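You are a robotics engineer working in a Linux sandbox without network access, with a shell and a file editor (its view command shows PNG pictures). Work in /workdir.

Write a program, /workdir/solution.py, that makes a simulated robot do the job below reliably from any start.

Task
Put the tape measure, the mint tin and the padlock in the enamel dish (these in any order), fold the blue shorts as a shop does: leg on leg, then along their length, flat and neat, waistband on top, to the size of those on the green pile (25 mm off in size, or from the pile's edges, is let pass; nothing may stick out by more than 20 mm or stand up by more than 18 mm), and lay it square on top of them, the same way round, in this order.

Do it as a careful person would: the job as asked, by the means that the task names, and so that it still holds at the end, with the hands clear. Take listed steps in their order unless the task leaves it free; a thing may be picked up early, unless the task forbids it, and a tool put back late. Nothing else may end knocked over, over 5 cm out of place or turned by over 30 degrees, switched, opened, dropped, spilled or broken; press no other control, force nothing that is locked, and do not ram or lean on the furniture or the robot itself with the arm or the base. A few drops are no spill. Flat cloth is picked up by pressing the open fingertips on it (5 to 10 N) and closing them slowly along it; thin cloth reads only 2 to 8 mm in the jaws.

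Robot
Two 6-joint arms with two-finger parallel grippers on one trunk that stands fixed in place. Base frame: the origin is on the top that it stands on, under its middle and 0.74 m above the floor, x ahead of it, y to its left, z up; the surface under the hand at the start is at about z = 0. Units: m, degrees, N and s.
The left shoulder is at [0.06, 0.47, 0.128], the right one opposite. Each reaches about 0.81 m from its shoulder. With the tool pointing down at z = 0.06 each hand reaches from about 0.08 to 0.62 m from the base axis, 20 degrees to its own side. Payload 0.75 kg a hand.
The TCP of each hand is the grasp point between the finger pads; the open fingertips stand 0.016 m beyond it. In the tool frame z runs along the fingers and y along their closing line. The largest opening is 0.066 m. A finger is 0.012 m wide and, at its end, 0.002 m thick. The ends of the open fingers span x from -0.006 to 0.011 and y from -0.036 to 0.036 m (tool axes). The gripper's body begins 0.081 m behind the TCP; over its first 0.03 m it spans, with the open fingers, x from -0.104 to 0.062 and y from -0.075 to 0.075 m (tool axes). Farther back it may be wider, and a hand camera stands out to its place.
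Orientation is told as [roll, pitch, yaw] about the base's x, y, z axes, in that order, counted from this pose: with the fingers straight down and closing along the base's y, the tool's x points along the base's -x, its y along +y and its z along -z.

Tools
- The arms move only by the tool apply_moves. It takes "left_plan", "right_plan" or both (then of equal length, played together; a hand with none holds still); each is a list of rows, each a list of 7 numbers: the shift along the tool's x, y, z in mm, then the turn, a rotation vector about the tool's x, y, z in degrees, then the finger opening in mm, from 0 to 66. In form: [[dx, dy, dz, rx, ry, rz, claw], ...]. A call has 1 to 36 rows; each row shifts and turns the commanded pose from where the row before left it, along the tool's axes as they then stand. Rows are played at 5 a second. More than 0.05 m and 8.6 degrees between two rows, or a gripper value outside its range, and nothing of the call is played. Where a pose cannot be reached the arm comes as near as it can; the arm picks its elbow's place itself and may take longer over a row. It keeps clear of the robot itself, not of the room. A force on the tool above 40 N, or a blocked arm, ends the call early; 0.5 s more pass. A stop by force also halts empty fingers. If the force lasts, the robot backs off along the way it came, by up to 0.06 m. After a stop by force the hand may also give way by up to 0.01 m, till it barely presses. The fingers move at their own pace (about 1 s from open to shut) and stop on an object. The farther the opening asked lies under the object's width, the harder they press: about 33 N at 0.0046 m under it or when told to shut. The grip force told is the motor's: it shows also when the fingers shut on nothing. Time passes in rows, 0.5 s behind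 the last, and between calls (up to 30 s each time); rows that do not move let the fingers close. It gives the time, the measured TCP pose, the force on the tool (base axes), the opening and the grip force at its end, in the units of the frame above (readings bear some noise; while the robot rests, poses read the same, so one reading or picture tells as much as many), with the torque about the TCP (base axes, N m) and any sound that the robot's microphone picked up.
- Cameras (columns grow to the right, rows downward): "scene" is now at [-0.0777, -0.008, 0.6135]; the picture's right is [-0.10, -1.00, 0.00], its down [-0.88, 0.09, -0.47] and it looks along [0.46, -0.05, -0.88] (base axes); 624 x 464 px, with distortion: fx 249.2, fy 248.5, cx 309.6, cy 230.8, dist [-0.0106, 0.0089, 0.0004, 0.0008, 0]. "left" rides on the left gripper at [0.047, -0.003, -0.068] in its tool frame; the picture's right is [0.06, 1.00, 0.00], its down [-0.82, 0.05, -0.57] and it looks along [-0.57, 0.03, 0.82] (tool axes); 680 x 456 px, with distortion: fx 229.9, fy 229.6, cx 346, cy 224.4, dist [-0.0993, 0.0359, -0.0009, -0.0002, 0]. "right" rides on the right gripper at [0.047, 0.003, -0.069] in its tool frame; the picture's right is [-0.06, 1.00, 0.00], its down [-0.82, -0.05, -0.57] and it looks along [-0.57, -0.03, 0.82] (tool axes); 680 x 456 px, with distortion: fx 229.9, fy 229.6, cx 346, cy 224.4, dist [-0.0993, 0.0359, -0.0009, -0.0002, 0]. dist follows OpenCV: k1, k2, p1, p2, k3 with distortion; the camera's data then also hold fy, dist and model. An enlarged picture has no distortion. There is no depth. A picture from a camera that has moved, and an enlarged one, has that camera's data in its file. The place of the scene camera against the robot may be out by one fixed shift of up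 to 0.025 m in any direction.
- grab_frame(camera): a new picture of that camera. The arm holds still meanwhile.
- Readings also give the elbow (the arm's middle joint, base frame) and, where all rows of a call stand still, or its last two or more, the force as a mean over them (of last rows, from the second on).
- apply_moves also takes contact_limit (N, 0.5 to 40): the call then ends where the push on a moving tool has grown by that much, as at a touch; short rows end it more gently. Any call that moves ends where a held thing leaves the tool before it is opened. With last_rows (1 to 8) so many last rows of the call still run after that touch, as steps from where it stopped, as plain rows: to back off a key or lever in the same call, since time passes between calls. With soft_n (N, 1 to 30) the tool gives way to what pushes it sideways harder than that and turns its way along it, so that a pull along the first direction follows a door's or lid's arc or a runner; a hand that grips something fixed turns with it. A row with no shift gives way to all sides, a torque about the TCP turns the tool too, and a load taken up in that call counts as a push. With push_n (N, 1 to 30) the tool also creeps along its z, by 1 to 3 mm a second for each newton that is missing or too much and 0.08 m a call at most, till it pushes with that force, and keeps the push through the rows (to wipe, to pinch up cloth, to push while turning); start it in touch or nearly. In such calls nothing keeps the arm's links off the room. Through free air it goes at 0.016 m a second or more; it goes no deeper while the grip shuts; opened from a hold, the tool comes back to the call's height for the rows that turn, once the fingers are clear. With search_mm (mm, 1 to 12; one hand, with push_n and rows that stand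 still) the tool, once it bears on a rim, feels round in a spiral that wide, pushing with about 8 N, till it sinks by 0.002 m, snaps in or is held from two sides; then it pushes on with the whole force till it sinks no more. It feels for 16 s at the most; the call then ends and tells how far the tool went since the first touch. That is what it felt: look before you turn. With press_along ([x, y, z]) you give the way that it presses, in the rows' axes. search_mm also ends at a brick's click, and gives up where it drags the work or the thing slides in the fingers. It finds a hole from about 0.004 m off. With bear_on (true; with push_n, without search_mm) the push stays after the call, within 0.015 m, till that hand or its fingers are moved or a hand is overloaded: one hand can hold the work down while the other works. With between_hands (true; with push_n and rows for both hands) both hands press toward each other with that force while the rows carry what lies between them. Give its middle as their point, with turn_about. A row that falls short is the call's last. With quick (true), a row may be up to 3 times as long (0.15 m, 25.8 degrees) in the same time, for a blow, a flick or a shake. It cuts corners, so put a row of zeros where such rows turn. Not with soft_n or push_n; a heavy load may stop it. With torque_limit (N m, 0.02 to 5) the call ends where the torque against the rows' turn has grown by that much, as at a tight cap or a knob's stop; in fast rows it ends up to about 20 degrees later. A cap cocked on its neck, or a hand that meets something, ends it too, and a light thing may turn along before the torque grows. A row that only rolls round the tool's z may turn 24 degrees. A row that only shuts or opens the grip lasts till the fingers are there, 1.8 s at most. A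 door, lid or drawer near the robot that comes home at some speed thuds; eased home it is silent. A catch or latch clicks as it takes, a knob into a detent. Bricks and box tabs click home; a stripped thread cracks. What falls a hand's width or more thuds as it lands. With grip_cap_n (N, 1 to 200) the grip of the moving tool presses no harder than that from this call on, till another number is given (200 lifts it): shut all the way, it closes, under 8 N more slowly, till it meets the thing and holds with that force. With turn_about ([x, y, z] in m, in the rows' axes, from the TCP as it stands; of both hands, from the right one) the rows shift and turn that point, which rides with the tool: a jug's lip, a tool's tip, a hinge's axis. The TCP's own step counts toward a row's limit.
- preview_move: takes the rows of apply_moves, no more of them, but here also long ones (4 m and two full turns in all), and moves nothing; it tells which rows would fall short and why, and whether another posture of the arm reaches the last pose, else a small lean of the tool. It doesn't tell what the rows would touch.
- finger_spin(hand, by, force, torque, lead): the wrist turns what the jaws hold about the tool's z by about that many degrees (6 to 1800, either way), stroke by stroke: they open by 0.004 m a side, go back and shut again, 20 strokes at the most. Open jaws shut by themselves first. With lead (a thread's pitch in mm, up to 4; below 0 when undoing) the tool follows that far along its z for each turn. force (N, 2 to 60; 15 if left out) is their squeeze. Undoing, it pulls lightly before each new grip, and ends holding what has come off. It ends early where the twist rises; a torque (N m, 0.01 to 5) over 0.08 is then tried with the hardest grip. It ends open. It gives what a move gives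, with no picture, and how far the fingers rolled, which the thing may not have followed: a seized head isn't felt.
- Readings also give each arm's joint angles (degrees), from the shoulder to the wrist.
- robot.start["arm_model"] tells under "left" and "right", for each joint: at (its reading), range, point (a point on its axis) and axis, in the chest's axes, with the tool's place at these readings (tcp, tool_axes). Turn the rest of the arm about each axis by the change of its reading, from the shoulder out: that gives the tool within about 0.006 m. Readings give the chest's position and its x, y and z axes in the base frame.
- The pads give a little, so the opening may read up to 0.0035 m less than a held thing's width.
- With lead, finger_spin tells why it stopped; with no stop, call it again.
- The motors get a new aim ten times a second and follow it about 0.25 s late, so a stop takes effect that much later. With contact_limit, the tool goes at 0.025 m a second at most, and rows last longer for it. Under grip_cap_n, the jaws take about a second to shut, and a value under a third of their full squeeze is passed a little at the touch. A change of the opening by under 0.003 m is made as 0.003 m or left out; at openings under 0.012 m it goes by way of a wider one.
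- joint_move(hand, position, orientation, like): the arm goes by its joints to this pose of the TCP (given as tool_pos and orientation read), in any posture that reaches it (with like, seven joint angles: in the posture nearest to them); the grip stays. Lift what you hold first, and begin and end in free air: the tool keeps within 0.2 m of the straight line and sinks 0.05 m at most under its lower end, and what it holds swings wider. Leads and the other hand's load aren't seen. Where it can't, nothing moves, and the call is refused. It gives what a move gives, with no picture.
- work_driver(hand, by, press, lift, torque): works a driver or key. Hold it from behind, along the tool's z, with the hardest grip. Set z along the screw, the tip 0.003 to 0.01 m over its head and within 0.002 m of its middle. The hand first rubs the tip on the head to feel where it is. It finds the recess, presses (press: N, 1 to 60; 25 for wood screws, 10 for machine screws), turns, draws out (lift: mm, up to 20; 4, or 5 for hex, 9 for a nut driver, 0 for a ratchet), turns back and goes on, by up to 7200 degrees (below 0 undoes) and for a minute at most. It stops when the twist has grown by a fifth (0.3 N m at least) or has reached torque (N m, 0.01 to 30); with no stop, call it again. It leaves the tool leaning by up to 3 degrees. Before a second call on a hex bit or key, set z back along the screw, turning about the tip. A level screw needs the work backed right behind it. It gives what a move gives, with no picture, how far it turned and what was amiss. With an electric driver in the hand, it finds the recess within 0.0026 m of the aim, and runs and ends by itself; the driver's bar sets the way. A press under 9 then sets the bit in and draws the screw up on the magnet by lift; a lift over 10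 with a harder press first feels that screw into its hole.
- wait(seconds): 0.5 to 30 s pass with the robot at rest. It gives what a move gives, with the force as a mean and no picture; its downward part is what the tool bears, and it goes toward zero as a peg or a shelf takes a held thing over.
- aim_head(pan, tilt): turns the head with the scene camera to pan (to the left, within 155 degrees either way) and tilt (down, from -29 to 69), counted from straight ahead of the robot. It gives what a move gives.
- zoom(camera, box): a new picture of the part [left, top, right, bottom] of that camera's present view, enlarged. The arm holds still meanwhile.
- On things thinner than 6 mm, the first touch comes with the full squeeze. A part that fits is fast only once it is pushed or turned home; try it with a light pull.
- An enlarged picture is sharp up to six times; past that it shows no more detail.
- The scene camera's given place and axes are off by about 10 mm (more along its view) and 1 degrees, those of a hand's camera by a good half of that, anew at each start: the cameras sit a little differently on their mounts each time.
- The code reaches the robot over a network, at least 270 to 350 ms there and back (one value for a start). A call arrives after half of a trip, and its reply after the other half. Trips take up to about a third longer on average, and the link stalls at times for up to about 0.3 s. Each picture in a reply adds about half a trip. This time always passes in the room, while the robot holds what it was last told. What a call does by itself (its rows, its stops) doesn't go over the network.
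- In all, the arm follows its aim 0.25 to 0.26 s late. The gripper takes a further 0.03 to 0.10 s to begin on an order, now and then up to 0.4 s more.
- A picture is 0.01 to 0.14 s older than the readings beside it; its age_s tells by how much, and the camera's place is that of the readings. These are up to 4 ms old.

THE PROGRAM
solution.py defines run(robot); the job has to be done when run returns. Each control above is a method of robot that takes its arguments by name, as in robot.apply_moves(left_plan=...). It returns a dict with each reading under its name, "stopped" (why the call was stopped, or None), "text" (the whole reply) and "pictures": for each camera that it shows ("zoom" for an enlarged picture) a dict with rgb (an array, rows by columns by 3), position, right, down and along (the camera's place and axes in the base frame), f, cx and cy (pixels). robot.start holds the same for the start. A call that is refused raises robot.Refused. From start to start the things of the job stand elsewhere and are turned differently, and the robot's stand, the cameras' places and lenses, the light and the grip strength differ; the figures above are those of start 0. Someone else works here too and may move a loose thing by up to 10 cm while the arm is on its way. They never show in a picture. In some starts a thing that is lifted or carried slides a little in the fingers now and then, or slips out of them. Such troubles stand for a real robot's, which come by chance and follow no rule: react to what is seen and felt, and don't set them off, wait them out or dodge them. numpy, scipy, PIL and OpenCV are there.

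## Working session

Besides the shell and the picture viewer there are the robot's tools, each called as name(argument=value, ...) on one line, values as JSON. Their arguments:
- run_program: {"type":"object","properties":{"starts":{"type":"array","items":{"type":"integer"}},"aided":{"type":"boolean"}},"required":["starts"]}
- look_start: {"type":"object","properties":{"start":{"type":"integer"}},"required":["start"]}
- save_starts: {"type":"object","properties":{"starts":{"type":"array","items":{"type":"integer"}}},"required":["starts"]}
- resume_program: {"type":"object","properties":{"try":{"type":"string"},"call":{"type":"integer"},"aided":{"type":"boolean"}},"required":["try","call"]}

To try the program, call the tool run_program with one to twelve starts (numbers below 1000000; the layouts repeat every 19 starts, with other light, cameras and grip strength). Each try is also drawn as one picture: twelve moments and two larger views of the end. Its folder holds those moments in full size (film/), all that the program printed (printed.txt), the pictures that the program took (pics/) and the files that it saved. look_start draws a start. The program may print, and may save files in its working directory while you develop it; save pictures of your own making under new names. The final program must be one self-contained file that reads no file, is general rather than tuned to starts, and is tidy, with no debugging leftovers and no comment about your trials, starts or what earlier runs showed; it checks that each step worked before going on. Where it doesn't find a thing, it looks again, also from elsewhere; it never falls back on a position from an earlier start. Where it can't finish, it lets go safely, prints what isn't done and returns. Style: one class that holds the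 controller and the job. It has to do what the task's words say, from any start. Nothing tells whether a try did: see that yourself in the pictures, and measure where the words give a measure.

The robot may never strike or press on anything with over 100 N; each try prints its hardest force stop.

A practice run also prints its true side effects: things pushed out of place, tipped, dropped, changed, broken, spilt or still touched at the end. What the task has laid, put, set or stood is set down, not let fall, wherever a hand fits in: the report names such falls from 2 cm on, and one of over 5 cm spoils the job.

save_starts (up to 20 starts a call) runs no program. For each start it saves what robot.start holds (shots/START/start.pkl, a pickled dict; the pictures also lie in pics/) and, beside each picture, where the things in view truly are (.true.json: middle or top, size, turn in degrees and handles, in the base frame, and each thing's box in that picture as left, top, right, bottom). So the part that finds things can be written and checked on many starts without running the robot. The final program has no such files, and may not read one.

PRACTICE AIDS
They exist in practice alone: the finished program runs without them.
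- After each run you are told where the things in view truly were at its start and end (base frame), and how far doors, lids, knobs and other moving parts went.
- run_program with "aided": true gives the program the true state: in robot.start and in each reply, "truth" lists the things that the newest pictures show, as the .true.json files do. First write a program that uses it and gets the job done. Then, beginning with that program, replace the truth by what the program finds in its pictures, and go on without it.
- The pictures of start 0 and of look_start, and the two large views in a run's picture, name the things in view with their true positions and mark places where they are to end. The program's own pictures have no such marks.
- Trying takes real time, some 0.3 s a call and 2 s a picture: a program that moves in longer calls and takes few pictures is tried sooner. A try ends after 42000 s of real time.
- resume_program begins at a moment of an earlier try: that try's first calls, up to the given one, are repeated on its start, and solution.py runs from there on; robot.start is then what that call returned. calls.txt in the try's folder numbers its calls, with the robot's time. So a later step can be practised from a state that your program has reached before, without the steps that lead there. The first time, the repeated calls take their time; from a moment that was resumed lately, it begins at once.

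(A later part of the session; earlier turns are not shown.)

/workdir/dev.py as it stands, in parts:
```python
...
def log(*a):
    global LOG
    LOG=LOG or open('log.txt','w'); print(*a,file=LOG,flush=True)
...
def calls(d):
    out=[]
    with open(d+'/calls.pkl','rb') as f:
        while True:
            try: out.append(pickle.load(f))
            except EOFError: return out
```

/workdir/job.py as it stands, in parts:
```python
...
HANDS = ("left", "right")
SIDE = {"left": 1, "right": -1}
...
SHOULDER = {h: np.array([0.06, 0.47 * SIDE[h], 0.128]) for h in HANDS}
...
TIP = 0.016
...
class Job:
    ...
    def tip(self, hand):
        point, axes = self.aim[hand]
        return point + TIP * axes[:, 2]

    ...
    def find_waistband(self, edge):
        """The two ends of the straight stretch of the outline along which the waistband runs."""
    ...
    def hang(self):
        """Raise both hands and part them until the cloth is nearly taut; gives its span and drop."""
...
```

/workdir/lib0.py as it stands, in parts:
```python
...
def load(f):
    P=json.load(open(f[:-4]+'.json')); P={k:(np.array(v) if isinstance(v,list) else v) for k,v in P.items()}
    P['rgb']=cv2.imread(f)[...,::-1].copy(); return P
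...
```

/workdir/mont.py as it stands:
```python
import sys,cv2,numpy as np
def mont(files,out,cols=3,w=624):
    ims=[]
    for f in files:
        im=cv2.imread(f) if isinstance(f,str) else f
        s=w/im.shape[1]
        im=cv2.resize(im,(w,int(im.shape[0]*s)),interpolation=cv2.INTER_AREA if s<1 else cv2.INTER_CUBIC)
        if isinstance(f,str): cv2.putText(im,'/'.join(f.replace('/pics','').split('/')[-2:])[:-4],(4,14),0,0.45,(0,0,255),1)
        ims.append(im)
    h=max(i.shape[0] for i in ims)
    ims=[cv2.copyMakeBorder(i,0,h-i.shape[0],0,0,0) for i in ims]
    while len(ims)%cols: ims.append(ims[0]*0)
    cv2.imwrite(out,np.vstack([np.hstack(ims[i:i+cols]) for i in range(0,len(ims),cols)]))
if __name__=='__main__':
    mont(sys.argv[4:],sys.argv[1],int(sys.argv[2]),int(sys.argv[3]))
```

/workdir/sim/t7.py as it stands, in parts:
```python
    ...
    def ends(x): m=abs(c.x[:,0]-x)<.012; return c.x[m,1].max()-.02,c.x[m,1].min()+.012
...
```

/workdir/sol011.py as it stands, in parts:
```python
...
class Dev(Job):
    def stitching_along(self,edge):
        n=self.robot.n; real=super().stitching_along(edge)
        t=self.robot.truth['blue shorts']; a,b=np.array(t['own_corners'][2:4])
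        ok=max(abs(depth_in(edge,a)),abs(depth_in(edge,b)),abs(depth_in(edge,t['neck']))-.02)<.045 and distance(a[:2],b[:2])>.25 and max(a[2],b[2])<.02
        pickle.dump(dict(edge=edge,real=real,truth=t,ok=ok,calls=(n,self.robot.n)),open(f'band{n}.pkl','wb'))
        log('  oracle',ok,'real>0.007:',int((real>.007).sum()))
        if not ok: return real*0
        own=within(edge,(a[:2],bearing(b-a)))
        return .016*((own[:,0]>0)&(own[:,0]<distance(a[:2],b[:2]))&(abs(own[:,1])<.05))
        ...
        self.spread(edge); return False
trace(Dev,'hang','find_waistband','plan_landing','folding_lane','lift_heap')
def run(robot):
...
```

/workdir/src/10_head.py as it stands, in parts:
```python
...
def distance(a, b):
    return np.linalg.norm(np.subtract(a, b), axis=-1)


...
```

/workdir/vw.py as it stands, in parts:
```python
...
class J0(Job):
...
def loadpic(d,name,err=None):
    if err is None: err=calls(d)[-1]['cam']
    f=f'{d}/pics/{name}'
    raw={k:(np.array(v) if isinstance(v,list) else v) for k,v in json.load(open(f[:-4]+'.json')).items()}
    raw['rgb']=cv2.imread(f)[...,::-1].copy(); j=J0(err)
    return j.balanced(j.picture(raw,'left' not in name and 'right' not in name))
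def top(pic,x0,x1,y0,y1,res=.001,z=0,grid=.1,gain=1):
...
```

```bash
cd /workdir && export OMP_NUM_THREADS=1 && python3 - <<'E'
import pickle,glob
s=pickle.load(open(sorted(glob.glob('shots/*/start.pkl'))[0],'rb'))
for j in s['arm_model']['right']['joints'] if 'joints' in s['arm_model']['right'] else s['arm_model']['right'].items(): print(j)
from dev import *
for d in ['runs/011_start32','runs/011_start27']:
  last=0
  for c in calls(d):
    r=c['reply']
    if 'time' not in r: continue
    if c['name']=='apply_moves' and 66<c['n']<106:
        n=len(c['kw'].get('left_plan') or c['kw']['right_plan'])
        if r['time']-last-n*.2>2: print(c['n'],n,round(r['time']-last,1),'push' if 'push_n' in c['kw'] else '',[np.round(r[h+'_joint angles']).astype(int).tolist() for h in HANDS if h+'_plan' in c['kw']])
    last=r['time']
E
cat sim/cloth.py
```

```text
('at', [12.58, -11.62, 0.0, 83.65, -0.06, 109.0, 12.46])
('range', [[-175.0, 175.0], [-104.0, 70.0], [0.0, 0.0], [2.0, 178.0], [-175.0, 175.0], [-105.0, 126.0], [-175.0, 175.0]])
('point', [[0.06, -0.47, -0.048], [0.06, -0.47, 0.0], [0.06, -0.47, 0.0], [0.0579, -0.4705, 0.3059], [0.2436, -0.429, 0.3676], [0.3364, -0.4083, 0.3984], [0.3346, -0.4088, 0.2937]])
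('axis', [[0.0, 0.0, 1.0], [-0.2179, 0.976, 0.0], [0.0, 0.0, 0.0], [-0.2179, 0.976, 0.0], [0.9284, 0.2072, 0.3085], [-0.2176, 0.976, -0.0009], [-0.0173, -0.0048, -0.9998]])
('slides', [False, False, False, False, False, False, False])
('tcp', [0.3331, -0.4092, 0.1987])
('tool_axes', [[-0.9999, -0.001, 0.0165], [-0.0011, 1.0, -0.0048], [-0.0165, -0.0048, -0.9999]])
68 16 7.3  [[57, 16, 0, 117, -54, 37, 96], [67, 36, 0, 83, -41, 56, 93]]
69 6 7.6 push [[56, 16, 0, 118, -54, 36, 97], [67, 36, 0, 83, -42, 55, 93]]
77 16 16.5  [[37, 26, 0, 96, 15, 49, -61], [38, 28, 0, 91, 16, 51, -62]]
78 6 7.2 push [[37, 26, 0, 97, 16, 48, -62], [39, 28, 0, 91, 16, 51, -62]]
80 6 3.5 push [[37, 26, 0, 97, 17, 48, -62]]
84 27 16.0  [[-51, -21, 0, 110, 1, 92, -2], [-12, -20, 0, 98, 1, 103, -1]]
91 24 10.7  [[61, -20, 0, 155, 5, 36, -30], [77, 25, 0, 96, 3, 50, -17]]
92 6 7.6 push [[61, -20, 0, 155, 5, 36, -30], [78, 25, 0, 96, 3, 50, -17]]
102 6 3.4 push [[43, 65, 0, 36, 32, 38, -46], [70, 14, 0, 127, 93, 16, -112]]
104 6 7.6 push [[43, 65, 0, 36, 33, 38, -46]]
68 15 6.6  [[42, 14, 0, 110, 1, 54, 33]]
69 6 3.9 push [[42, 16, 0, 110, 1, 53, 32]]
75 22 6.7  [[57, 57, 0, 38, 17, 72, -58]]
76 6 7.8 push [[57, 57, 0, 38, 17, 72, -59]]
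86 17 8.5  [[29, 32, 0, 85, 20, 57, -78], [40, 34, 0, 82, 14, 52, -50]]
87 6 7.2 push [[29, 32, 0, 86, 20, 56, -78], [41, 34, 0, 82, 14, 51, -50]]
89 6 7.6 push [[29, 32, 0, 86, 20, 56, -78]]
90 29 8.3  [[-51, -20, 0, 111, 2, 91, -2], [-12, -20, 0, 98, 0, 103, 0]]
97 25 9.3  [[31, 29, 0, 89, 8, 58, -67], [43, 38, 0, 74, 5, 63, -45]]
98 6 8.0 push [[31, 29, 0, 90, 8, 58, -67], [43, 37, 0, 74, 4, 63, -45]]
102 27 12.4  [[-51, -20, 0, 111, 1, 91, -2], [-12, -21, 0, 98, 0, 103, 0]]
"""Local stand-in for the shorts (XPBD), for trying motions cheaply."""
import numpy as np,cv2,pickle
from jit import jit
f32=lambda a:np.ascontiguousarray(a,np.float32); i32=lambda a:np.ascontiguousarray(a,np.int32)
v4=lambda a:f32(np.c_[a,np.zeros(len(a))])
@jit
def near(P:'V',n:'i',Q:'V',m:'i',same:'i',r:'v',head:'I',nxt:'I',out:'I',cap:'i'):
    for i in range(32768): head[i]=-1
    for i in range(m):
        c=(Q[i]+4.)/r; h=(int(X(c))&31)+32*(int(Y(c))&31)+1024*(int(Z(c))&31); nxt[i]=head[h]; head[h]=i
    k=0; r2=r*r
    for i in range(n):
        p=P[i]; c=(p+4.)/r; cx=int(X(c)); cy=int(Y(c)); cz=int(Z(c)); lo=-1
        if same==1: lo=i
        for a in range(cx-1,cx+2):
            for b in range(cy-1,cy+2):
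                for d in range(cz-1,cz+2):
                    j=head[(a&31)+32*(b&31)+1024*(d&31)]
                    while j>lo:
                        e=Q[j]-p
                        if dot(e,e)<r2 and k<cap: out[2*k]=i; out[2*k+1]=j; k+=1
                        j=nxt[j]
    return k
@jit
def contacts(x:'V',vel:'V',T:'I',E:'I',A:'I',na:'i',B:'I',nb:'i',reach:'v',ahead:'v',CI:'I',CW:'V',CN:'V',A2:'I',B2:'I',cnt:'I',cap:'i'):
    k=0; k2=0
    for q in range(na):
        i=A[2*q]; t=3*A[2*q+1]; a=T[t]; b=T[t+1]; c=T[t+2]
        if i==a or i==b or i==c or k>=cap: continue
        e=x[b]-x[a]; f=x[c]-x[a]; p=x[i]-x[a]; ee=dot(e,e); ef=dot(e,f); ff=dot(f,f); pe=dot(p,e); pf=dot(p,f); D=1./(ee*ff-ef*ef+1e-14)
        u=max((pe*ff-pf*ef)*D,0.); w=max((pf*ee-pe*ef)*D,0.); s=1./max(u+w,1.); u*=s; w*=s
        d=p-u*e-w*f; L=sqrt(dot(d,d))+1e-9; rv=vel[i]-vel[a]
        if L<reach+ahead*sqrt(dot(rv,rv)):
            A2[2*k2]=i; A2[2*k2+1]=A[2*q+1]; k2+=1
            CI[4*k]=i; CI[4*k+1]=a; CI[4*k+2]=b; CI[4*k+3]=c; CW[k]=vec(1.,u+w-1.,-u,-w); CN[k]=d/L; k+=1
    cnt[0]=k2; k2=0
    for q in range(nb):
        t=2*B[2*q]; i=E[t]; a=E[t+1]; t=2*B[2*q+1]; b=E[t]; c=E[t+1]
        if i==b or i==c or a==b or a==c or k>=cap: continue
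        e=x[a]-x[i]; f=x[c]-x[b]; p=x[i]-x[b]; ee=dot(e,e); ef=dot(e,f); ff=dot(f,f); pe=dot(p,e); pf=dot(p,f)
        u=min(max((ef*pf-pe*ff)/(ee*ff-ef*ef+1e-12),0.),1.); w=min(max((ef*u+pf)/ff,0.),1.); u=min(max((ef*w-pe)/ee,0.),1.)
        d=p+u*e-w*f; L=sqrt(dot(d,d))+1e-9; rv=.5*(vel[i]+vel[a]-vel[b]-vel[c])
        if L<reach+ahead*sqrt(dot(rv,rv)):
            B2[2*k2]=B[2*q]; B2[2*k2+1]=B[2*q+1]; k2+=1
            if u>.04 and u<.96 and w>.04 and w<.96:
                CI[4*k]=i; CI[4*k+1]=a; CI[4*k+2]=b; CI[4*k+3]=c; CW[k]=vec(1.-u,u,w-1.,-w); CN[k]=d/L; k+=1
    cnt[1]=k2
    return k
@jit
def advance(x:'V',vel:'V',old:'V',im:'F',n:'i',E:'I',L0:'F',ne:'i',H:'I',K:'F',nh:'i',CI:'I',CW:'V',CN:'V',nc:'i',steps:'i',dt:'v',thick:'v',mu:'v',mut:'v',drag:'v',soft:'v',visc:'v',box:'V',nbox:'i'):
    g=vec(0.,0.,-9.81,0.)*dt
    for st in range(steps):
        for q in range(nh):
            a=H[4*q]; b=H[4*q+1]; c=H[4*q+2]; i=H[4*q+3]
            ac=x[a]-x[c]; ai=x[a]-x[i]; bc=x[b]-x[c]; bi=x[b]-x[i]; e=x[i]-x[c]
            n1=cross(ac,ai); n2=cross(bi,bc); q1=dot(n1,n1)+1e-10; q2=dot(n2,n2)+1e-10; le=sqrt(dot(e,e)); e=e/le
            s=sqrt(max(.5-.5*dot(n1,n2)/sqrt((q1-1e-10)*(q2-1e-10)+1e-24),0.)); s=s*(2.+s*s*s)
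            if dot(cross(n1,n2),e)<0.: s=-s
            s*=K[q]*dt; n1*=s/q1; n2*=s/q2
            vel[a]+=le*n1*im[a]; vel[b]+=le*n2*im[b]; vel[c]+=(dot(ai,e)*n1+dot(bi,e)*n2)*im[c]; vel[i]-=(dot(ac,e)*n1+dot(bc,e)*n2)*im[i]
        for i in range(n):
            old[i]=x[i]
            if im[i]>0.: vel[i]=vel[i]*(1.-drag*dt)+g
            x[i]+=vel[i]*dt
        for it in range(2):
            for q in range(ne):
                a=E[2*q]; b=E[2*q+1]; e=x[a]-x[b]; s=1.-L0[q]/sqrt(dot(e,e))
                s=max(s,0.)+soft*min(s,0.)+.3*min(s+.12,0.)
                e=(e*s+visc*(e-old[a]+old[b]))/(im[a]+im[b]+1e-6); x[a]-=e*im[a]; x[b]+=e*im[b]
            for q in range(nc):
                i=CI[4*q]; a=CI[4*q+1]; b=CI[4*q+2]; c=CI[4*q+3]; w=CW[q]; nn=CN[q]
                d=X(w)*x[i]+Y(w)*x[a]+Z(w)*x[b]+W(w)*x[c]; pen=thick-dot(d,nn)
                if pen>0.:
                    d-=X(w)*old[i]+Y(w)*old[a]+Z(w)*old[b]+W(w)*old[c]; s=dot(d,nn); pen=max(min(pen,.00015-s),0.); d-=s*nn
                    wi=w*vec(im[i],im[a],im[b],im[c]); s=w*wi
                    d=(pen*nn-d*min(1.,mu*pen/sqrt(dot(d,d)+1e-18)))/(X(s)+Y(s)+Z(s)+W(s)+.02)
                    x[i]+=X(wi)*d; x[a]+=Y(wi)*d; x[b]+=Z(wi)*d; x[c]+=W(wi)*d
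            for q in range(nbox):
                mid=box[3*q]; half=box[3*q+1]; ax=box[3*q+2]; ay=vec(-Y(ax),X(ax),0.,0.); rad=W(half); top=Z(mid+half)+rad
                for i in range(n):
                    if Z(x[i])<top and im[i]>0.:
                        d=x[i]-mid; d=vec(dot(d,ax),dot(d,ay),Z(d),0.); d-=min(max(d,-half),half); le=sqrt(dot(d,d))+1e-9; pen=min(rad-le,.003)
                        if pen>0.:
                            nn=(X(d)*ax+Y(d)*ay+vec(0.,0.,Z(d),0.))/le; d=x[i]-old[i]; d-=dot(d,nn)*nn
                            x[i]+=pen*nn-d*min(1.,mut*pen/sqrt(dot(d,d)+1e-18))
        for i in range(n): vel[i]=(x[i]-old[i])/dt
@jit
def raster(P:'V',T:'I',nt:'i',wd:'i',ht:'i',out:'V'):
    for t in range(nt):
        a=P[T[3*t]]; b=P[T[3*t+1]]; c=P[T[3*t+2]]; lo=min(a,min(b,c)); hi=min(max(a,max(b,c)),vec(float(wd-1),float(ht-1),1e9,0.))
        if Z(lo)<=0.: continue
        lo=max(lo,0.); e=b-a; f=c-a; D=1./(X(e)*Y(f)-Y(e)*X(f)+1e-12)
        for y in range(int(Y(lo)),int(Y(hi))+1):
            py=float(y)-Y(a)
            for i in range(int(X(lo)),int(X(hi))+1):
                px=float(i)-X(a); u=(px*Y(f)-py*X(f))*D; w=(X(e)*py-Y(e)*px)*D
                if u>=0. and w>=0. and u+w<=1.:
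                    z=Z(a+u*e+w*f)
                    if z>Z(out[y*wd+i]): out[y*wd+i]=vec(u,w,z,float(t))
SIDE_V=[0,.04,.085,.16,.22,.28,.36,.485]; SIDE_U=[.19,.19,.213,.243,.261,.276,.289,.303]; RISE=.29; LEN=.485; GAP=.05
side=lambda v:np.interp(v,SIDE_V,SIDE_U); inner=lambda v:np.interp(v,[RISE,LEN],[0,GAP])
def mesh(h):
    vs=np.r_[np.linspace(0,RISE,round(RISE/h/.87)+1),np.linspace(RISE,LEN,round((LEN-RISE)/h/.87)+1)[1:]]
    ids={}; P=[]; T=[]; rng=np.random.default_rng(0)
    for lay in(0,1):
        for sg in(1,-1):
            rows=[]
            for r,v in enumerate(vs):
                a,b=inner(v),side(v); u=np.arange(.5*((r+lay)%2)*h,1,h); u=np.r_[a,u[(u>a+.45*h)&(u<b-.5*h)],b]
                for _ in range(2): u[1:-1]=.5*u[1:-1]+.25*(u[2:]+u[:-2])
                row=[]
                for k,uu in enumerate(u):
                    seam=k==len(u)-1 or (k==0 and v>=RISE-1e-9); key=(round(sg*uu,5)+0.,round(v,5),.5 if seam else lay)
                    if key not in ids: ids[key]=len(P); P.append((key[0],v+(0<r<len(vs)-1 and 0<k<len(u)-1)*rng.uniform(-.1,.1)*h,key[2]))
                    row.append((uu,ids[key]))
                rows.append(row)
            for A,B in zip(rows,rows[1:]):
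                i=j=0
                while i<len(A)-1 or j<len(B)-1:
                    if j==len(B)-1 or(i<len(A)-1 and abs(A[i+1][0]-B[j][0])<abs(B[j+1][0]-A[i][0])): t=[A[i][1],A[i+1][1],B[j][1]]; i+=1
                    else: t=[A[i][1],B[j+1][1],B[j][1]]; j+=1
                    T.append(t if (sg>0)==(lay==1) else t[::-1])
    return np.array(P),np.array(T)
class Cloth:
    def __init__(s,h=.019,c=.022,seam=0,mu=.6,mut=.5,drag=1.5,thick=.002):
        P,T=mesh(h); s.uv=P[:,:2]; s.layer=P[:,2]; s.T=i32(T); s.n=len(P); s.h=h; s.mu,s.mut,s.drag,s.thick=mu,mut,drag,thick
        opp={}
        for a,b,d in T: opp[a,b]=d; opp[b,d]=a; opp[d,a]=b
        E=sorted({(min(k),max(k)) for k in opp}); s.E=i32(np.random.default_rng(0).permutation(E)); s.L0=f32(np.linalg.norm(s.uv[s.E[:,0]]-s.uv[s.E[:,1]],axis=1))
        s.H=i32([(opp[a,b],opp[b,a],a,b) for a,b in E if (a,b) in opp and (b,a) in opp]); U=s.uv[s.H]
        cr=lambda a,b:abs(a[:,0]*b[:,1]-a[:,1]*b[:,0])/2; e=U[:,3]-U[:,2]; A=cr(U[:,0]-U[:,2],e)+cr(U[:,1]-U[:,2],e)
        U=s.uv[T]; s.area=cr(U[:,1]-U[:,0],U[:,2]-U[:,0]).sum()
        s.K=f32(9.81*c**3*(e**2).sum(1)/A/(s.area/s.n)*np.where((s.layer[s.H[:,2:]]==.5).all(1),seam,1))
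        s.cap=400000; z=lambda n:np.zeros(n,np.int32); s.buf=[z(2*s.cap) for _ in range(6)]; s.head=z(32768); s.nxt=z(len(E)); s.cnt=z(2)
        s.CI=z(4*s.cap); s.CW=np.zeros((s.cap,4),np.float32); s.CN=s.CW.copy(); s.old=np.zeros((s.n,4),np.float32)
        s.scene(); s.flat((.12,0),0)
    def scene(s,far=.62,pile=(.36,.5,0),dish=(.3,-.33,90)):
        s.far,s.pile,s.dish=far,pile,dish; B=[]
        def add(c,half,yaw,r): B.extend([[*c,0],[*(np.array(half)-r+.001),r],[np.cos(np.radians(yaw)),np.sin(np.radians(yaw)),0,0]])
        add((far-.6,0,-.03),(.6,1,.03),0,.015); t=np.radians(pile[2]); M=np.array([[np.cos(t),-np.sin(t)],[np.sin(t),np.cos(t)]])
        add((*(pile[:2]+M@[.037,0]),0),(.102,.15,.032),pile[2],.012); add((*(pile[:2]+M@[0,-.056]),0),(.139,.096,.032),pile[2],.012); add((*dish[:2],0),(.062,.08,.025),dish[2],.012)
        s.box=f32(B)
    def flat(s,at,yaw):
        t=np.radians(yaw); u,v=s.uv.T
        s.put(np.c_[at[0]+v*np.cos(t)-u*np.sin(t),at[1]+v*np.sin(t)+u*np.cos(t),.002+.004*s.layer])
    def put(s,x): s.x=v4(x[:,:3]); s.v=s.x*0; s.im=np.ones(s.n,np.float32); s.held={}; s.quiet=0
    def grab(s,name,p,R,ids):
        s.held[name]=(ids,(s.x[ids,:3]-p)@R); s.im[ids]=0; s.quiet=0
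    def drop(s,name):
        s.held.pop(name,0); s.im[:]=1; s.quiet=0
        for ids,_ in s.held.values(): s.im[ids]=0
    def tick(s,poses={}):
        """20 ms"""
        for k,(ids,loc) in s.held.items():
            p,R=poses[k]; s.v[ids,:3]=(p+loc@R.T-s.x[ids,:3])/.02
            if abs(s.v[ids]).max(initial=0)>1e-3: s.quiet=0
        if s.quiet>10: return
        x=s.x; A,B,A2,B2,A3,B3=s.buf; x0=x.copy()
        na=near(x,s.n,f32(x[s.T].mean(1)),len(s.T),0,s.h*1.15,s.head,s.nxt,A,s.cap); m=f32(x[s.E].mean(1)); nb=near(m,len(m),m,len(m),1,s.h*1.15,s.head,s.nxt,B,s.cap)
        contacts(x,s.v,s.T,s.E,A,na,B,nb,s.thick+.002,.03,s.CI,s.CW,s.CN,A2,B2,s.cnt,s.cap); na,nb=map(int,s.cnt)
        for _ in range(5):
            nc=contacts(x,s.v,s.T,s.E,A2,na,B2,nb,s.thick+.0005,.006,s.CI,s.CW,s.CN,A3,B3,s.cnt,s.cap)
            advance(x,s.v,s.old,s.im,s.n,s.E,s.L0,len(s.E),s.H,s.K,len(s.H),s.CI,s.CW,s.CN,nc,3,.004/3,s.thick,s.mu,s.mut,s.drag,.02,.01,s.box,len(s.box)//3)
        s.nc=nc; s.quiet=s.quiet+1 if np.percentile(abs(x-x0).max(1),99)<.0002 else 0
    def point(s,u,v): return s.x[np.argsort(np.linalg.norm(s.uv-(u,v),axis=1))[0],:3]
def texture(u,v):
    u=abs(u); line=lambda d,w=.0009:np.exp(-.5*(d/w)**2); trip=lambda d:line(d)+line(abs(d)-.005)
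    return 1-.08*np.minimum(1,(line(v-.015)+trip(v-.045))*(np.sin(u*250)>-.5)+line(v-LEN+.016)+(v>.045)*(v<RISE)*line(u-.003))
def render(c,pos,axes,f,centre,size,extra=(),debug=False):
    W,H=size; X=c.x[:,:3].astype(float); V=[X]; T=[c.T]; col=[]; n=c.n
    for v,t,k in extra: V.append(v); T.append(t+n); n+=len(v); col+=[k]*len(t)
    V=np.vstack(V); T=i32(np.vstack(T)); L=(V-pos)@axes.T; iz=np.where(L[:,2]>.02,1/np.maximum(L[:,2],.02),-1)
    out=np.zeros((H*W,4),np.float32); raster(v4(np.c_[L[:,:2]*iz[:,None]*f+centre,iz]),T,len(T),W,H,out)
    gy,gx=np.mgrid[:H,:W]; ray=np.c_[(gx.ravel()-centre[0])/f,(gy.ravel()-centre[1])/f,np.ones(W*H)]@axes; t=-(pos[2]+.003)/np.minimum(ray[:,2],-1e-6)
    tab=pos[0]+t*ray[:,0]<c.far; im=np.where(tab[:,None],[[215,210,200]],[[130,105,75]]).astype(np.float32)
    hit=(out[:,2]>0)&(~tab|(out[:,2]>1/t)); tid=out[:,3].astype(int); N=np.cross(V[T[:,1]]-V[T[:,0]],V[T[:,2]]-V[T[:,0]]); N/=np.linalg.norm(N,axis=1)[:,None]+1e-12
    light=np.array([.45,.4,.8]); m=hit&(tid>=len(c.T))
    if m.any(): im[m]=np.array(col)[tid[m]-len(c.T)]*(.5+.6*abs(N[tid[m]]@light))[:,None]
    m=hit&(tid<len(c.T)); w=np.c_[1-out[m,0]-out[m,1],out[m,:2]][...,None]; tri=T[tid[m]]; VN=np.zeros_like(X)
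    for k in range(3): np.add.at(VN,c.T[:,k],N[:len(c.T)])
    nn=(np.where((c.layer[tri]==.5)[...,None],6*N[tid[m]][:,None],VN[tri])*w).sum(1); nn/=np.linalg.norm(nn,axis=1)[:,None]+1e-9; nn*=-np.sign((N[tid[m]]*ray[m]).sum(1))[:,None]
    uv=(c.uv[tri]*w).sum(1); base=np.tile([75.,110,160],(len(uv),1))
    if debug: base[uv[:,0]<0]=(110,150,190); base[uv[:,1]<.04]+=(110,20,-60); base[uv[:,1]>LEN-.02]+=(0,80,-60)
    im[m]=base*((.5+.62*np.maximum(nn@light,-.2))*texture(*uv.T))[:,None]; im=im.reshape(H,W,3)
    dep=np.where(hit,1/np.maximum(out[:,2],1e-3),np.minimum(t,3)).reshape(H,W).astype(np.float32)
    im*=1-np.clip((dep-cv2.GaussianBlur(dep,(0,0),1.5))*(150 if debug else 60),0,.5 if debug else .25)[...,None]
    return np.clip(im,0,255).astype(np.uint8)
def prism(poly,z0,z1):
    n=len(poly); V=np.r_[np.c_[poly,np.full(n,z1)],np.c_[poly,np.full(n,z0)],[[*np.mean(poly,0),z1]]]
    return V,np.array([t for i in range(n) for j in[(i+1)%n] for t in([i,j,2*n],[i,j,n+i],[j,n+j,n+i])])
def props(c):
    def place(P,q): t=np.radians(q[2]); return np.array(P)@np.array([[np.cos(t),np.sin(t)],[-np.sin(t),np.cos(t)]])+q[:2]
    return [(*prism(place([(-.137,-.151),(.137,-.151),(.137,.123),(-.05,.158),(-.056,.057),(-.094,.038),(-.137,.038)],c.pile),0,.026),(125,132,80)),
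            (*prism(place([(-.062,-.08),(.062,-.08),(.062,.08),(-.062,.08)],c.dish),0,.023),(150,30,25)),
            (*prism([(.055*np.cos(a),.055*np.sin(a)) for a in np.arange(0,6.28,.4)],0,.02),(50,50,55))]
def view(c,eye=None,at=(.35,.1,0),span=.8,size=(480,400)):
    at=np.array(at,float); eye=at+(-1e-3,0,3) if eye is None else np.array(eye,float); z=at-eye; d=np.linalg.norm(z); z/=d; r=np.cross(z,[0,0,1]); r/=np.linalg.norm(r)
    return render(c,eye,np.array([r,np.cross(z,r),z]),size[0]*d/span,np.array(size)/2,size,props(c),True)[...,::-1].copy()
class Hands:
    """bare point grippers"""
    def __init__(s,c): s.c=c; s.p={}
    def grab(s,k,xy,r=.017):
        d=np.linalg.norm(s.c.x[:,:len(xy)]-xy,axis=1); ids=np.nonzero(d<max(r,d.min()+.003))[0]; s.p[k]=(np.array([*xy[:2],s.c.x[ids,2].min()],float),np.zeros(3)); s.c.grab(k,s.p[k][0],np.eye(3),ids)
    def drop(s,*ks):
        for k in ks or list(s.p): s.c.drop(k); s.p.pop(k)
    def go(s,speed=.2,T=0,**to):
        from scipy.spatial.transform import Rotation as Rot
        a=dict(s.p); b={k:(np.array(to[k][:3],float),np.radians(np.r_[to[k][3:],0,0,0][:3]) if len(to[k])>3 else a[k][1]) if k in to else a[k] for k in a}
        n=int(max([T]+[np.linalg.norm(b[k][0]-a[k][0])/speed for k in a]+[abs(b[k][1]-a[k][1]).max()/.9 for k in a])/.02)+1
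        for t in np.linspace(0,1,n+1)[1:]: s.c.tick({k:(a[k][0]+t*(b[k][0]-a[k][0]),Rot.from_euler('zyx',a[k][1]+t*(b[k][1]-a[k][1])).as_matrix()) for k in a})
        s.p=b
```

```bash
cd /workdir && export OMP_NUM_THREADS=1 && python3 - <<'E'
from vw import *
from mont import mont
ims=[]
def add(s,n,box=None):
    d=f'/workdir/runs/011_start{s}'; c=calls(d)[n-1]; im=cv2.imread(f'{d}/pics/{c["pic"]}')
    if box: im=im[box[1]:box[3],box[0]:box[2]]
    im=np.clip(im*(230/np.percentile(im,90)),0,255).astype(np.uint8); im=cv2.resize(im,(480,400),interpolation=cv2.INTER_CUBIC); cv2.putText(im,f'{s} #{n}',(3,16),0,.6,(0,0,255),2); ims.append(im)
import re
for s in (20,27,28,31,32,35):
    L=open(f'runs/011_start{s}/log.txt').read().split('\n')
    for i,l in enumerate(L):
        if 'folding_lane' in l: add(s,int(re.match(r'#(\d+)',L[i-2])[1]),(150,0,500,300)); print(s,L[i-1])
mont(ims[:9],'v/a.png',5,380)
E
grep -h "stitching_along" runs/011_start32/log.txt | cut -c1-40
```

```text
20   > hang [] (0.3088209488903396, 0.46499999999999997)
20   > hang [] (0.3407685869294042, 0.456)
27   > hang [] (0.30616510344585834, 0.46499999999999997)
28   > hang [] (0.30927291937205603, 0.46499999999999997)
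31   > hang [] (0.30151324607512187, 0.46499999999999997)
32   > hang [] (0.28567573778651584, 0.46499999999999997)
32   > hang [] (0.3504716603821324, 0.46499999999999997)
35   > hang [] (0.27911962688713093, 0.46499999999999997)
#75 stitching_along 091_zoom.png ([[0.34
#76 stitching_along 092_zoom.png ([[0.34
#87 stitching_along 107_zoom.png ([[0.58
#88 stitching_along 108_zoom.png ([[0.58
#89 stitching_along 109_zoom.png ([[0.58
#90 stitching_along 110_zoom.png ([[0.58
```

View /workdir/v/a.png

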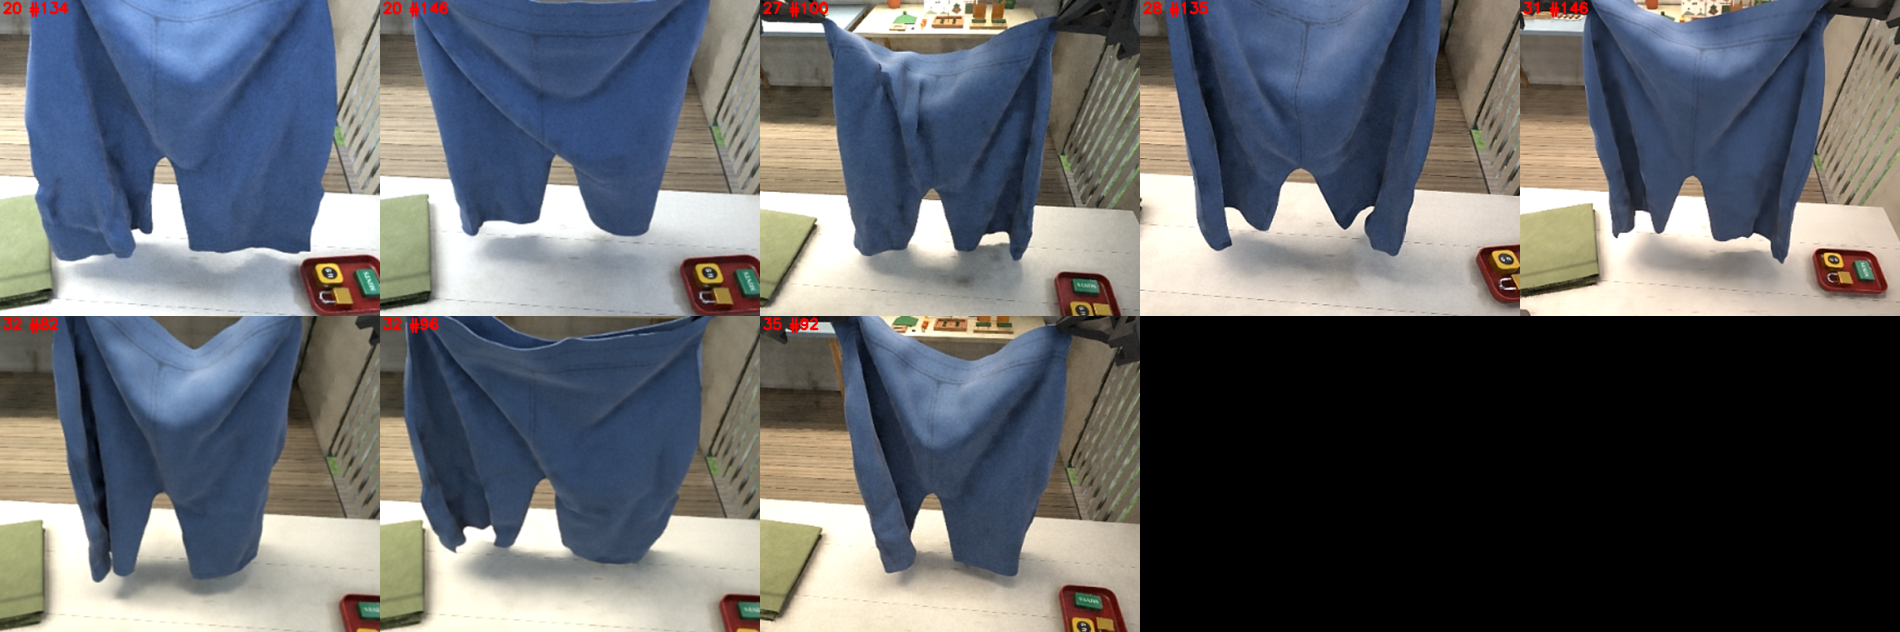

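```bash
cd /workdir && export OMP_NUM_THREADS=1
python3 - <<'E'
from dev import *
import glob,re
rows=[]
for d in sorted(glob.glob('runs/011_*')):
  C=calls(d)
  for a,c in zip(C,C[1:]):
    r=c['reply']
    if 'push_n' in c['kw']:
        for h in HANDS:
            if h+'_plan' in c['kw']:
                R=c['aim'][h][1]; p0=np.array(a['reply'][h+'_tool_pos']); p=np.array(r[h+'_tool_pos']); tip=p+TIP*R[:,2]
                rows.append((c['kw'][h+'_plan'][0][6],r[h+'_grip_width']*1000,r['time']-a['reply']['time'],tip[2]*1000,(p[2]-p0[2])*1000,a['reply'][h+'_contact_force'][2],r[h+'_contact_force'][2],distance(p[:2],SHOULDER[h][:2]),np.degrees(np.arccos(-R[2,2])),int(d[-2:]),c['n'],SIDE[h]))
A=np.array(rows)
for o in sorted(set(A[:,0])):
    B=A[A[:,0]==o]; print(o,len(B),'empty',(B[:,1]<.6).sum(),'widths',np.sort(B[:,1]).round(1)[::max(1,len(B)//14)])
print('dur',np.sort(A[:,2]).round(1)[::8]); print('F',np.sort(A[:,6]).round(1)[::8]); print('F0',np.sort(A[:,5]).round(1)[::8]); print('tipz',np.sort(A[:,3]).round(1)[::8]); print('dz',np.sort(A[:,4]).round(1)[::8])
print(A[(A[:,1]<.6)&(A[:,9]!=23)].round(2))
C=calls('runs/011_start32')
for n in (78,80): print([l for l in C[n-1]['reply']['text'].split('\n') if not re.match(r'(time|left_|right_|chest|head)',l)])
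E
```

```text
30.0 2 empty 1 widths [0.  3.2]
36.0 20 empty 3 widths [ 0.   0.   0.   2.   2.4  2.4  2.7  3.1  3.1  3.1  3.5  3.5  3.6  4.1  6.5  6.8  7.8  9.9 10.2 10.9]
40.0 85 empty 16 widths [ 0.   0.   0.   1.7  2.2  2.6  3.   3.2  3.5  3.9  4.4  4.6  5.4  7.6 11.7]
50.0 1 empty 0 widths [6.2]
56.0 3 empty 1 widths [0.  3.  3.2]
60.0 16 empty 10 widths [0.  0.  0.  0.  0.  0.  0.  0.  0.  0.  2.  2.8 3.1 3.5 4.6 8.3]
dur [2.5 2.6 2.7 2.9 3.1 3.2 3.4 3.7 7.2 7.3 7.5 7.5 7.6 7.6 7.8 8.1]
F [1.2 2.  4.7 6.2 6.5 6.8 7.  7.  7.2 7.4 7.6 7.8 8.  8.1 8.4 9.6]
F0 [ 0.3  1.   1.4  1.7  1.9  2.1  2.6  3.1  4.1  5.   5.9  6.7  7.4  9.1 10.7 12.9]
tipz [-9.9  0.6  1.3  1.9  2.4  2.7  3.2  3.9  4.7  5.1  6.3  7.1  8.6 10.5 11.7 14.5]
dz [-23.2 -15.  -12.  -10.1  -7.5  -5.8  -4.1  -2.6  -1.6  -0.8  -0.6  -0.4   0.    0.2   0.3   0.7]
[[ 40.     0.     2.6   13.1  -13.7    0.9    1.7    0.47    nan  20.   105.     1.  ]
 [ 40.     0.     3.1    5.1  -11.8    2.     7.3    0.45   0.    24.    70.     1.  ]
 [ 40.     0.     2.9   -0.02   0.6    7.6    6.5    0.68  33.    24.   136.    -1.  ]
 [ 36.     0.     7.2    5.    -0.5    3.5    7.9    0.5   17.    27.    87.     1.  ]
 [ 56.     0.     7.6    4.9   -0.7    5.2    7.5    0.5   17.    27.    89.     1.  ]
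 [ 40.     0.     2.6    8.79   0.4    8.8    4.2    0.69  48.    27.   127.    -1.  ]
 [ 60.     0.     3.    10.49   0.6    7.2    7.7    0.69  48.    27.   129.    -1.  ]
 [ 40.     0.     3.4    5.59  -0.6    4.     8.     0.74  48.    28.    85.     1.  ]
 [ 60.     0.     3.     5.79  -0.1    7.7    8.4    0.74  48.    28.    87.     1.  ]
 [ 40.     0.     2.6    0.88  -3.     2.4    7.8    0.6   18.    31.   123.    -1.  ]
 [ 40.     0.     2.7    0.3  -14.4    1.8    5.3    0.52   0.    31.   156.     1.  ]
 [ 60.     0.     3.2    0.1  -16.2    1.7    9.2    0.51   0.    31.   158.     1.  ]
 [ 36.     0.     7.2    2.62  -2.5    3.     8.2    0.48  16.    32.    78.     1.  ]
 [ 30.     0.     3.4    2.89  -0.7    4.5    7.     0.73  48.    32.   102.     1.  ]
 [ 40.     0.     2.8   11.04  -0.1   12.8    4.7    0.65  30.    33.   117.     1.  ]
 [ 60.     0.     3.2   11.14  -0.2   12.     7.8    0.66  30.    33.   119.     1.  ]
 [ 40.     0.     9.1    2.9  -23.2    1.1    8.     0.23    nan  33.   127.     1.  ]
 [ 36.     0.     7.2    5.18  -1.7    2.7    8.9    0.5   14.    35.    88.     1.  ]
 [ 40.     0.     3.1    5.05  -2.2    6.2    6.5    0.63  15.    35.   109.    -1.  ]
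 [ 40.     0.     2.7    0.7   -7.7    0.3    8.     0.53   0.    35.   131.     1.  ]
 [ 60.     0.     3.1    2.1   -5.6    1.5    9.9    0.54   0.    35.   133.     1.  ]]
["left joints allow a turn about the tool's z of: [110.0, -230.0]", "right joints allow a turn about the tool's z of: [230.0, -110.0]"]
["left joints allow a turn about the tool's z of: [110.0, -230.0]"]<stdin>:12: RuntimeWarning: invalid value encountered in arccos
```

```bash
cd /workdir && export OMP_NUM_THREADS=1 && cat > t_band2.py <<'E'
from vw import *
from mont import mont
import re
def cases(run):
    for d in sorted(glob.glob(f'runs/{run}_*')):
        C=calls(d); last=None
        for f in sorted(glob.glob(d+'/band*.pkl'),key=lambda f:int(re.findall(r'\d+',f)[-1])):
            b=pickle.load(open(f,'rb'))
            if b['truth']['own_corners']==last: continue
            last=b['truth']['own_corners']; yield d,C,b
X0,X1,Y0,Y1,RES=.07,.66,-.32,.44,.0024
px=lambda q:(int((Y1-q[1])/RES),int((X1-q[0])/RES))
def draw(d,C,b,score,ends=None):
    n=b['calls'][0]; c=C[n-1]; p=loadpic(d,c['pic'],c['cam']); im=top(p,X0,X1,Y0,Y1,RES/2,.005,0,230/np.percentile(p['raw']['rgb'],85)); im=cv2.resize(im,None,fx=.5,fy=.5,interpolation=cv2.INTER_AREA)
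    for q,s in zip(b['edge'],score):
        if s>.007: cv2.circle(im,px(q),1,(0,0,255) if s>.011 else (0,165,255),-1)
    t=b['truth']
    for q in t['own_corners'][2:]: cv2.circle(im,px(q),4,(0,255,255),2)
    for q in t['own_corners'][:2]: cv2.circle(im,px(q),3,(0,255,0),1)
    cv2.drawMarker(im,px(t['neck']),(0,255,255),1,7,2)
    if ends: cv2.line(im,px(ends[0]),px(ends[1]),(255,0,255),1)
    cv2.putText(im,f'{d.split("start")[1]} #{n} {int(b["ok"])}',(3,14),0,.5,(0,0,255),2); return im
if __name__=='__main__':
    ims=[]
    for d,C,b in cases(sys.argv[1]):
        j=J0(0); j.stitching_along=lambda e:b['real']
        ims.append(draw(d,C,b,b['real'],j.find_waistband(b['edge'])))
    print(len(ims)); mont(ims,'v/a.png',7,280)
E
python3 t_band2.py 011
```

```text
58
```

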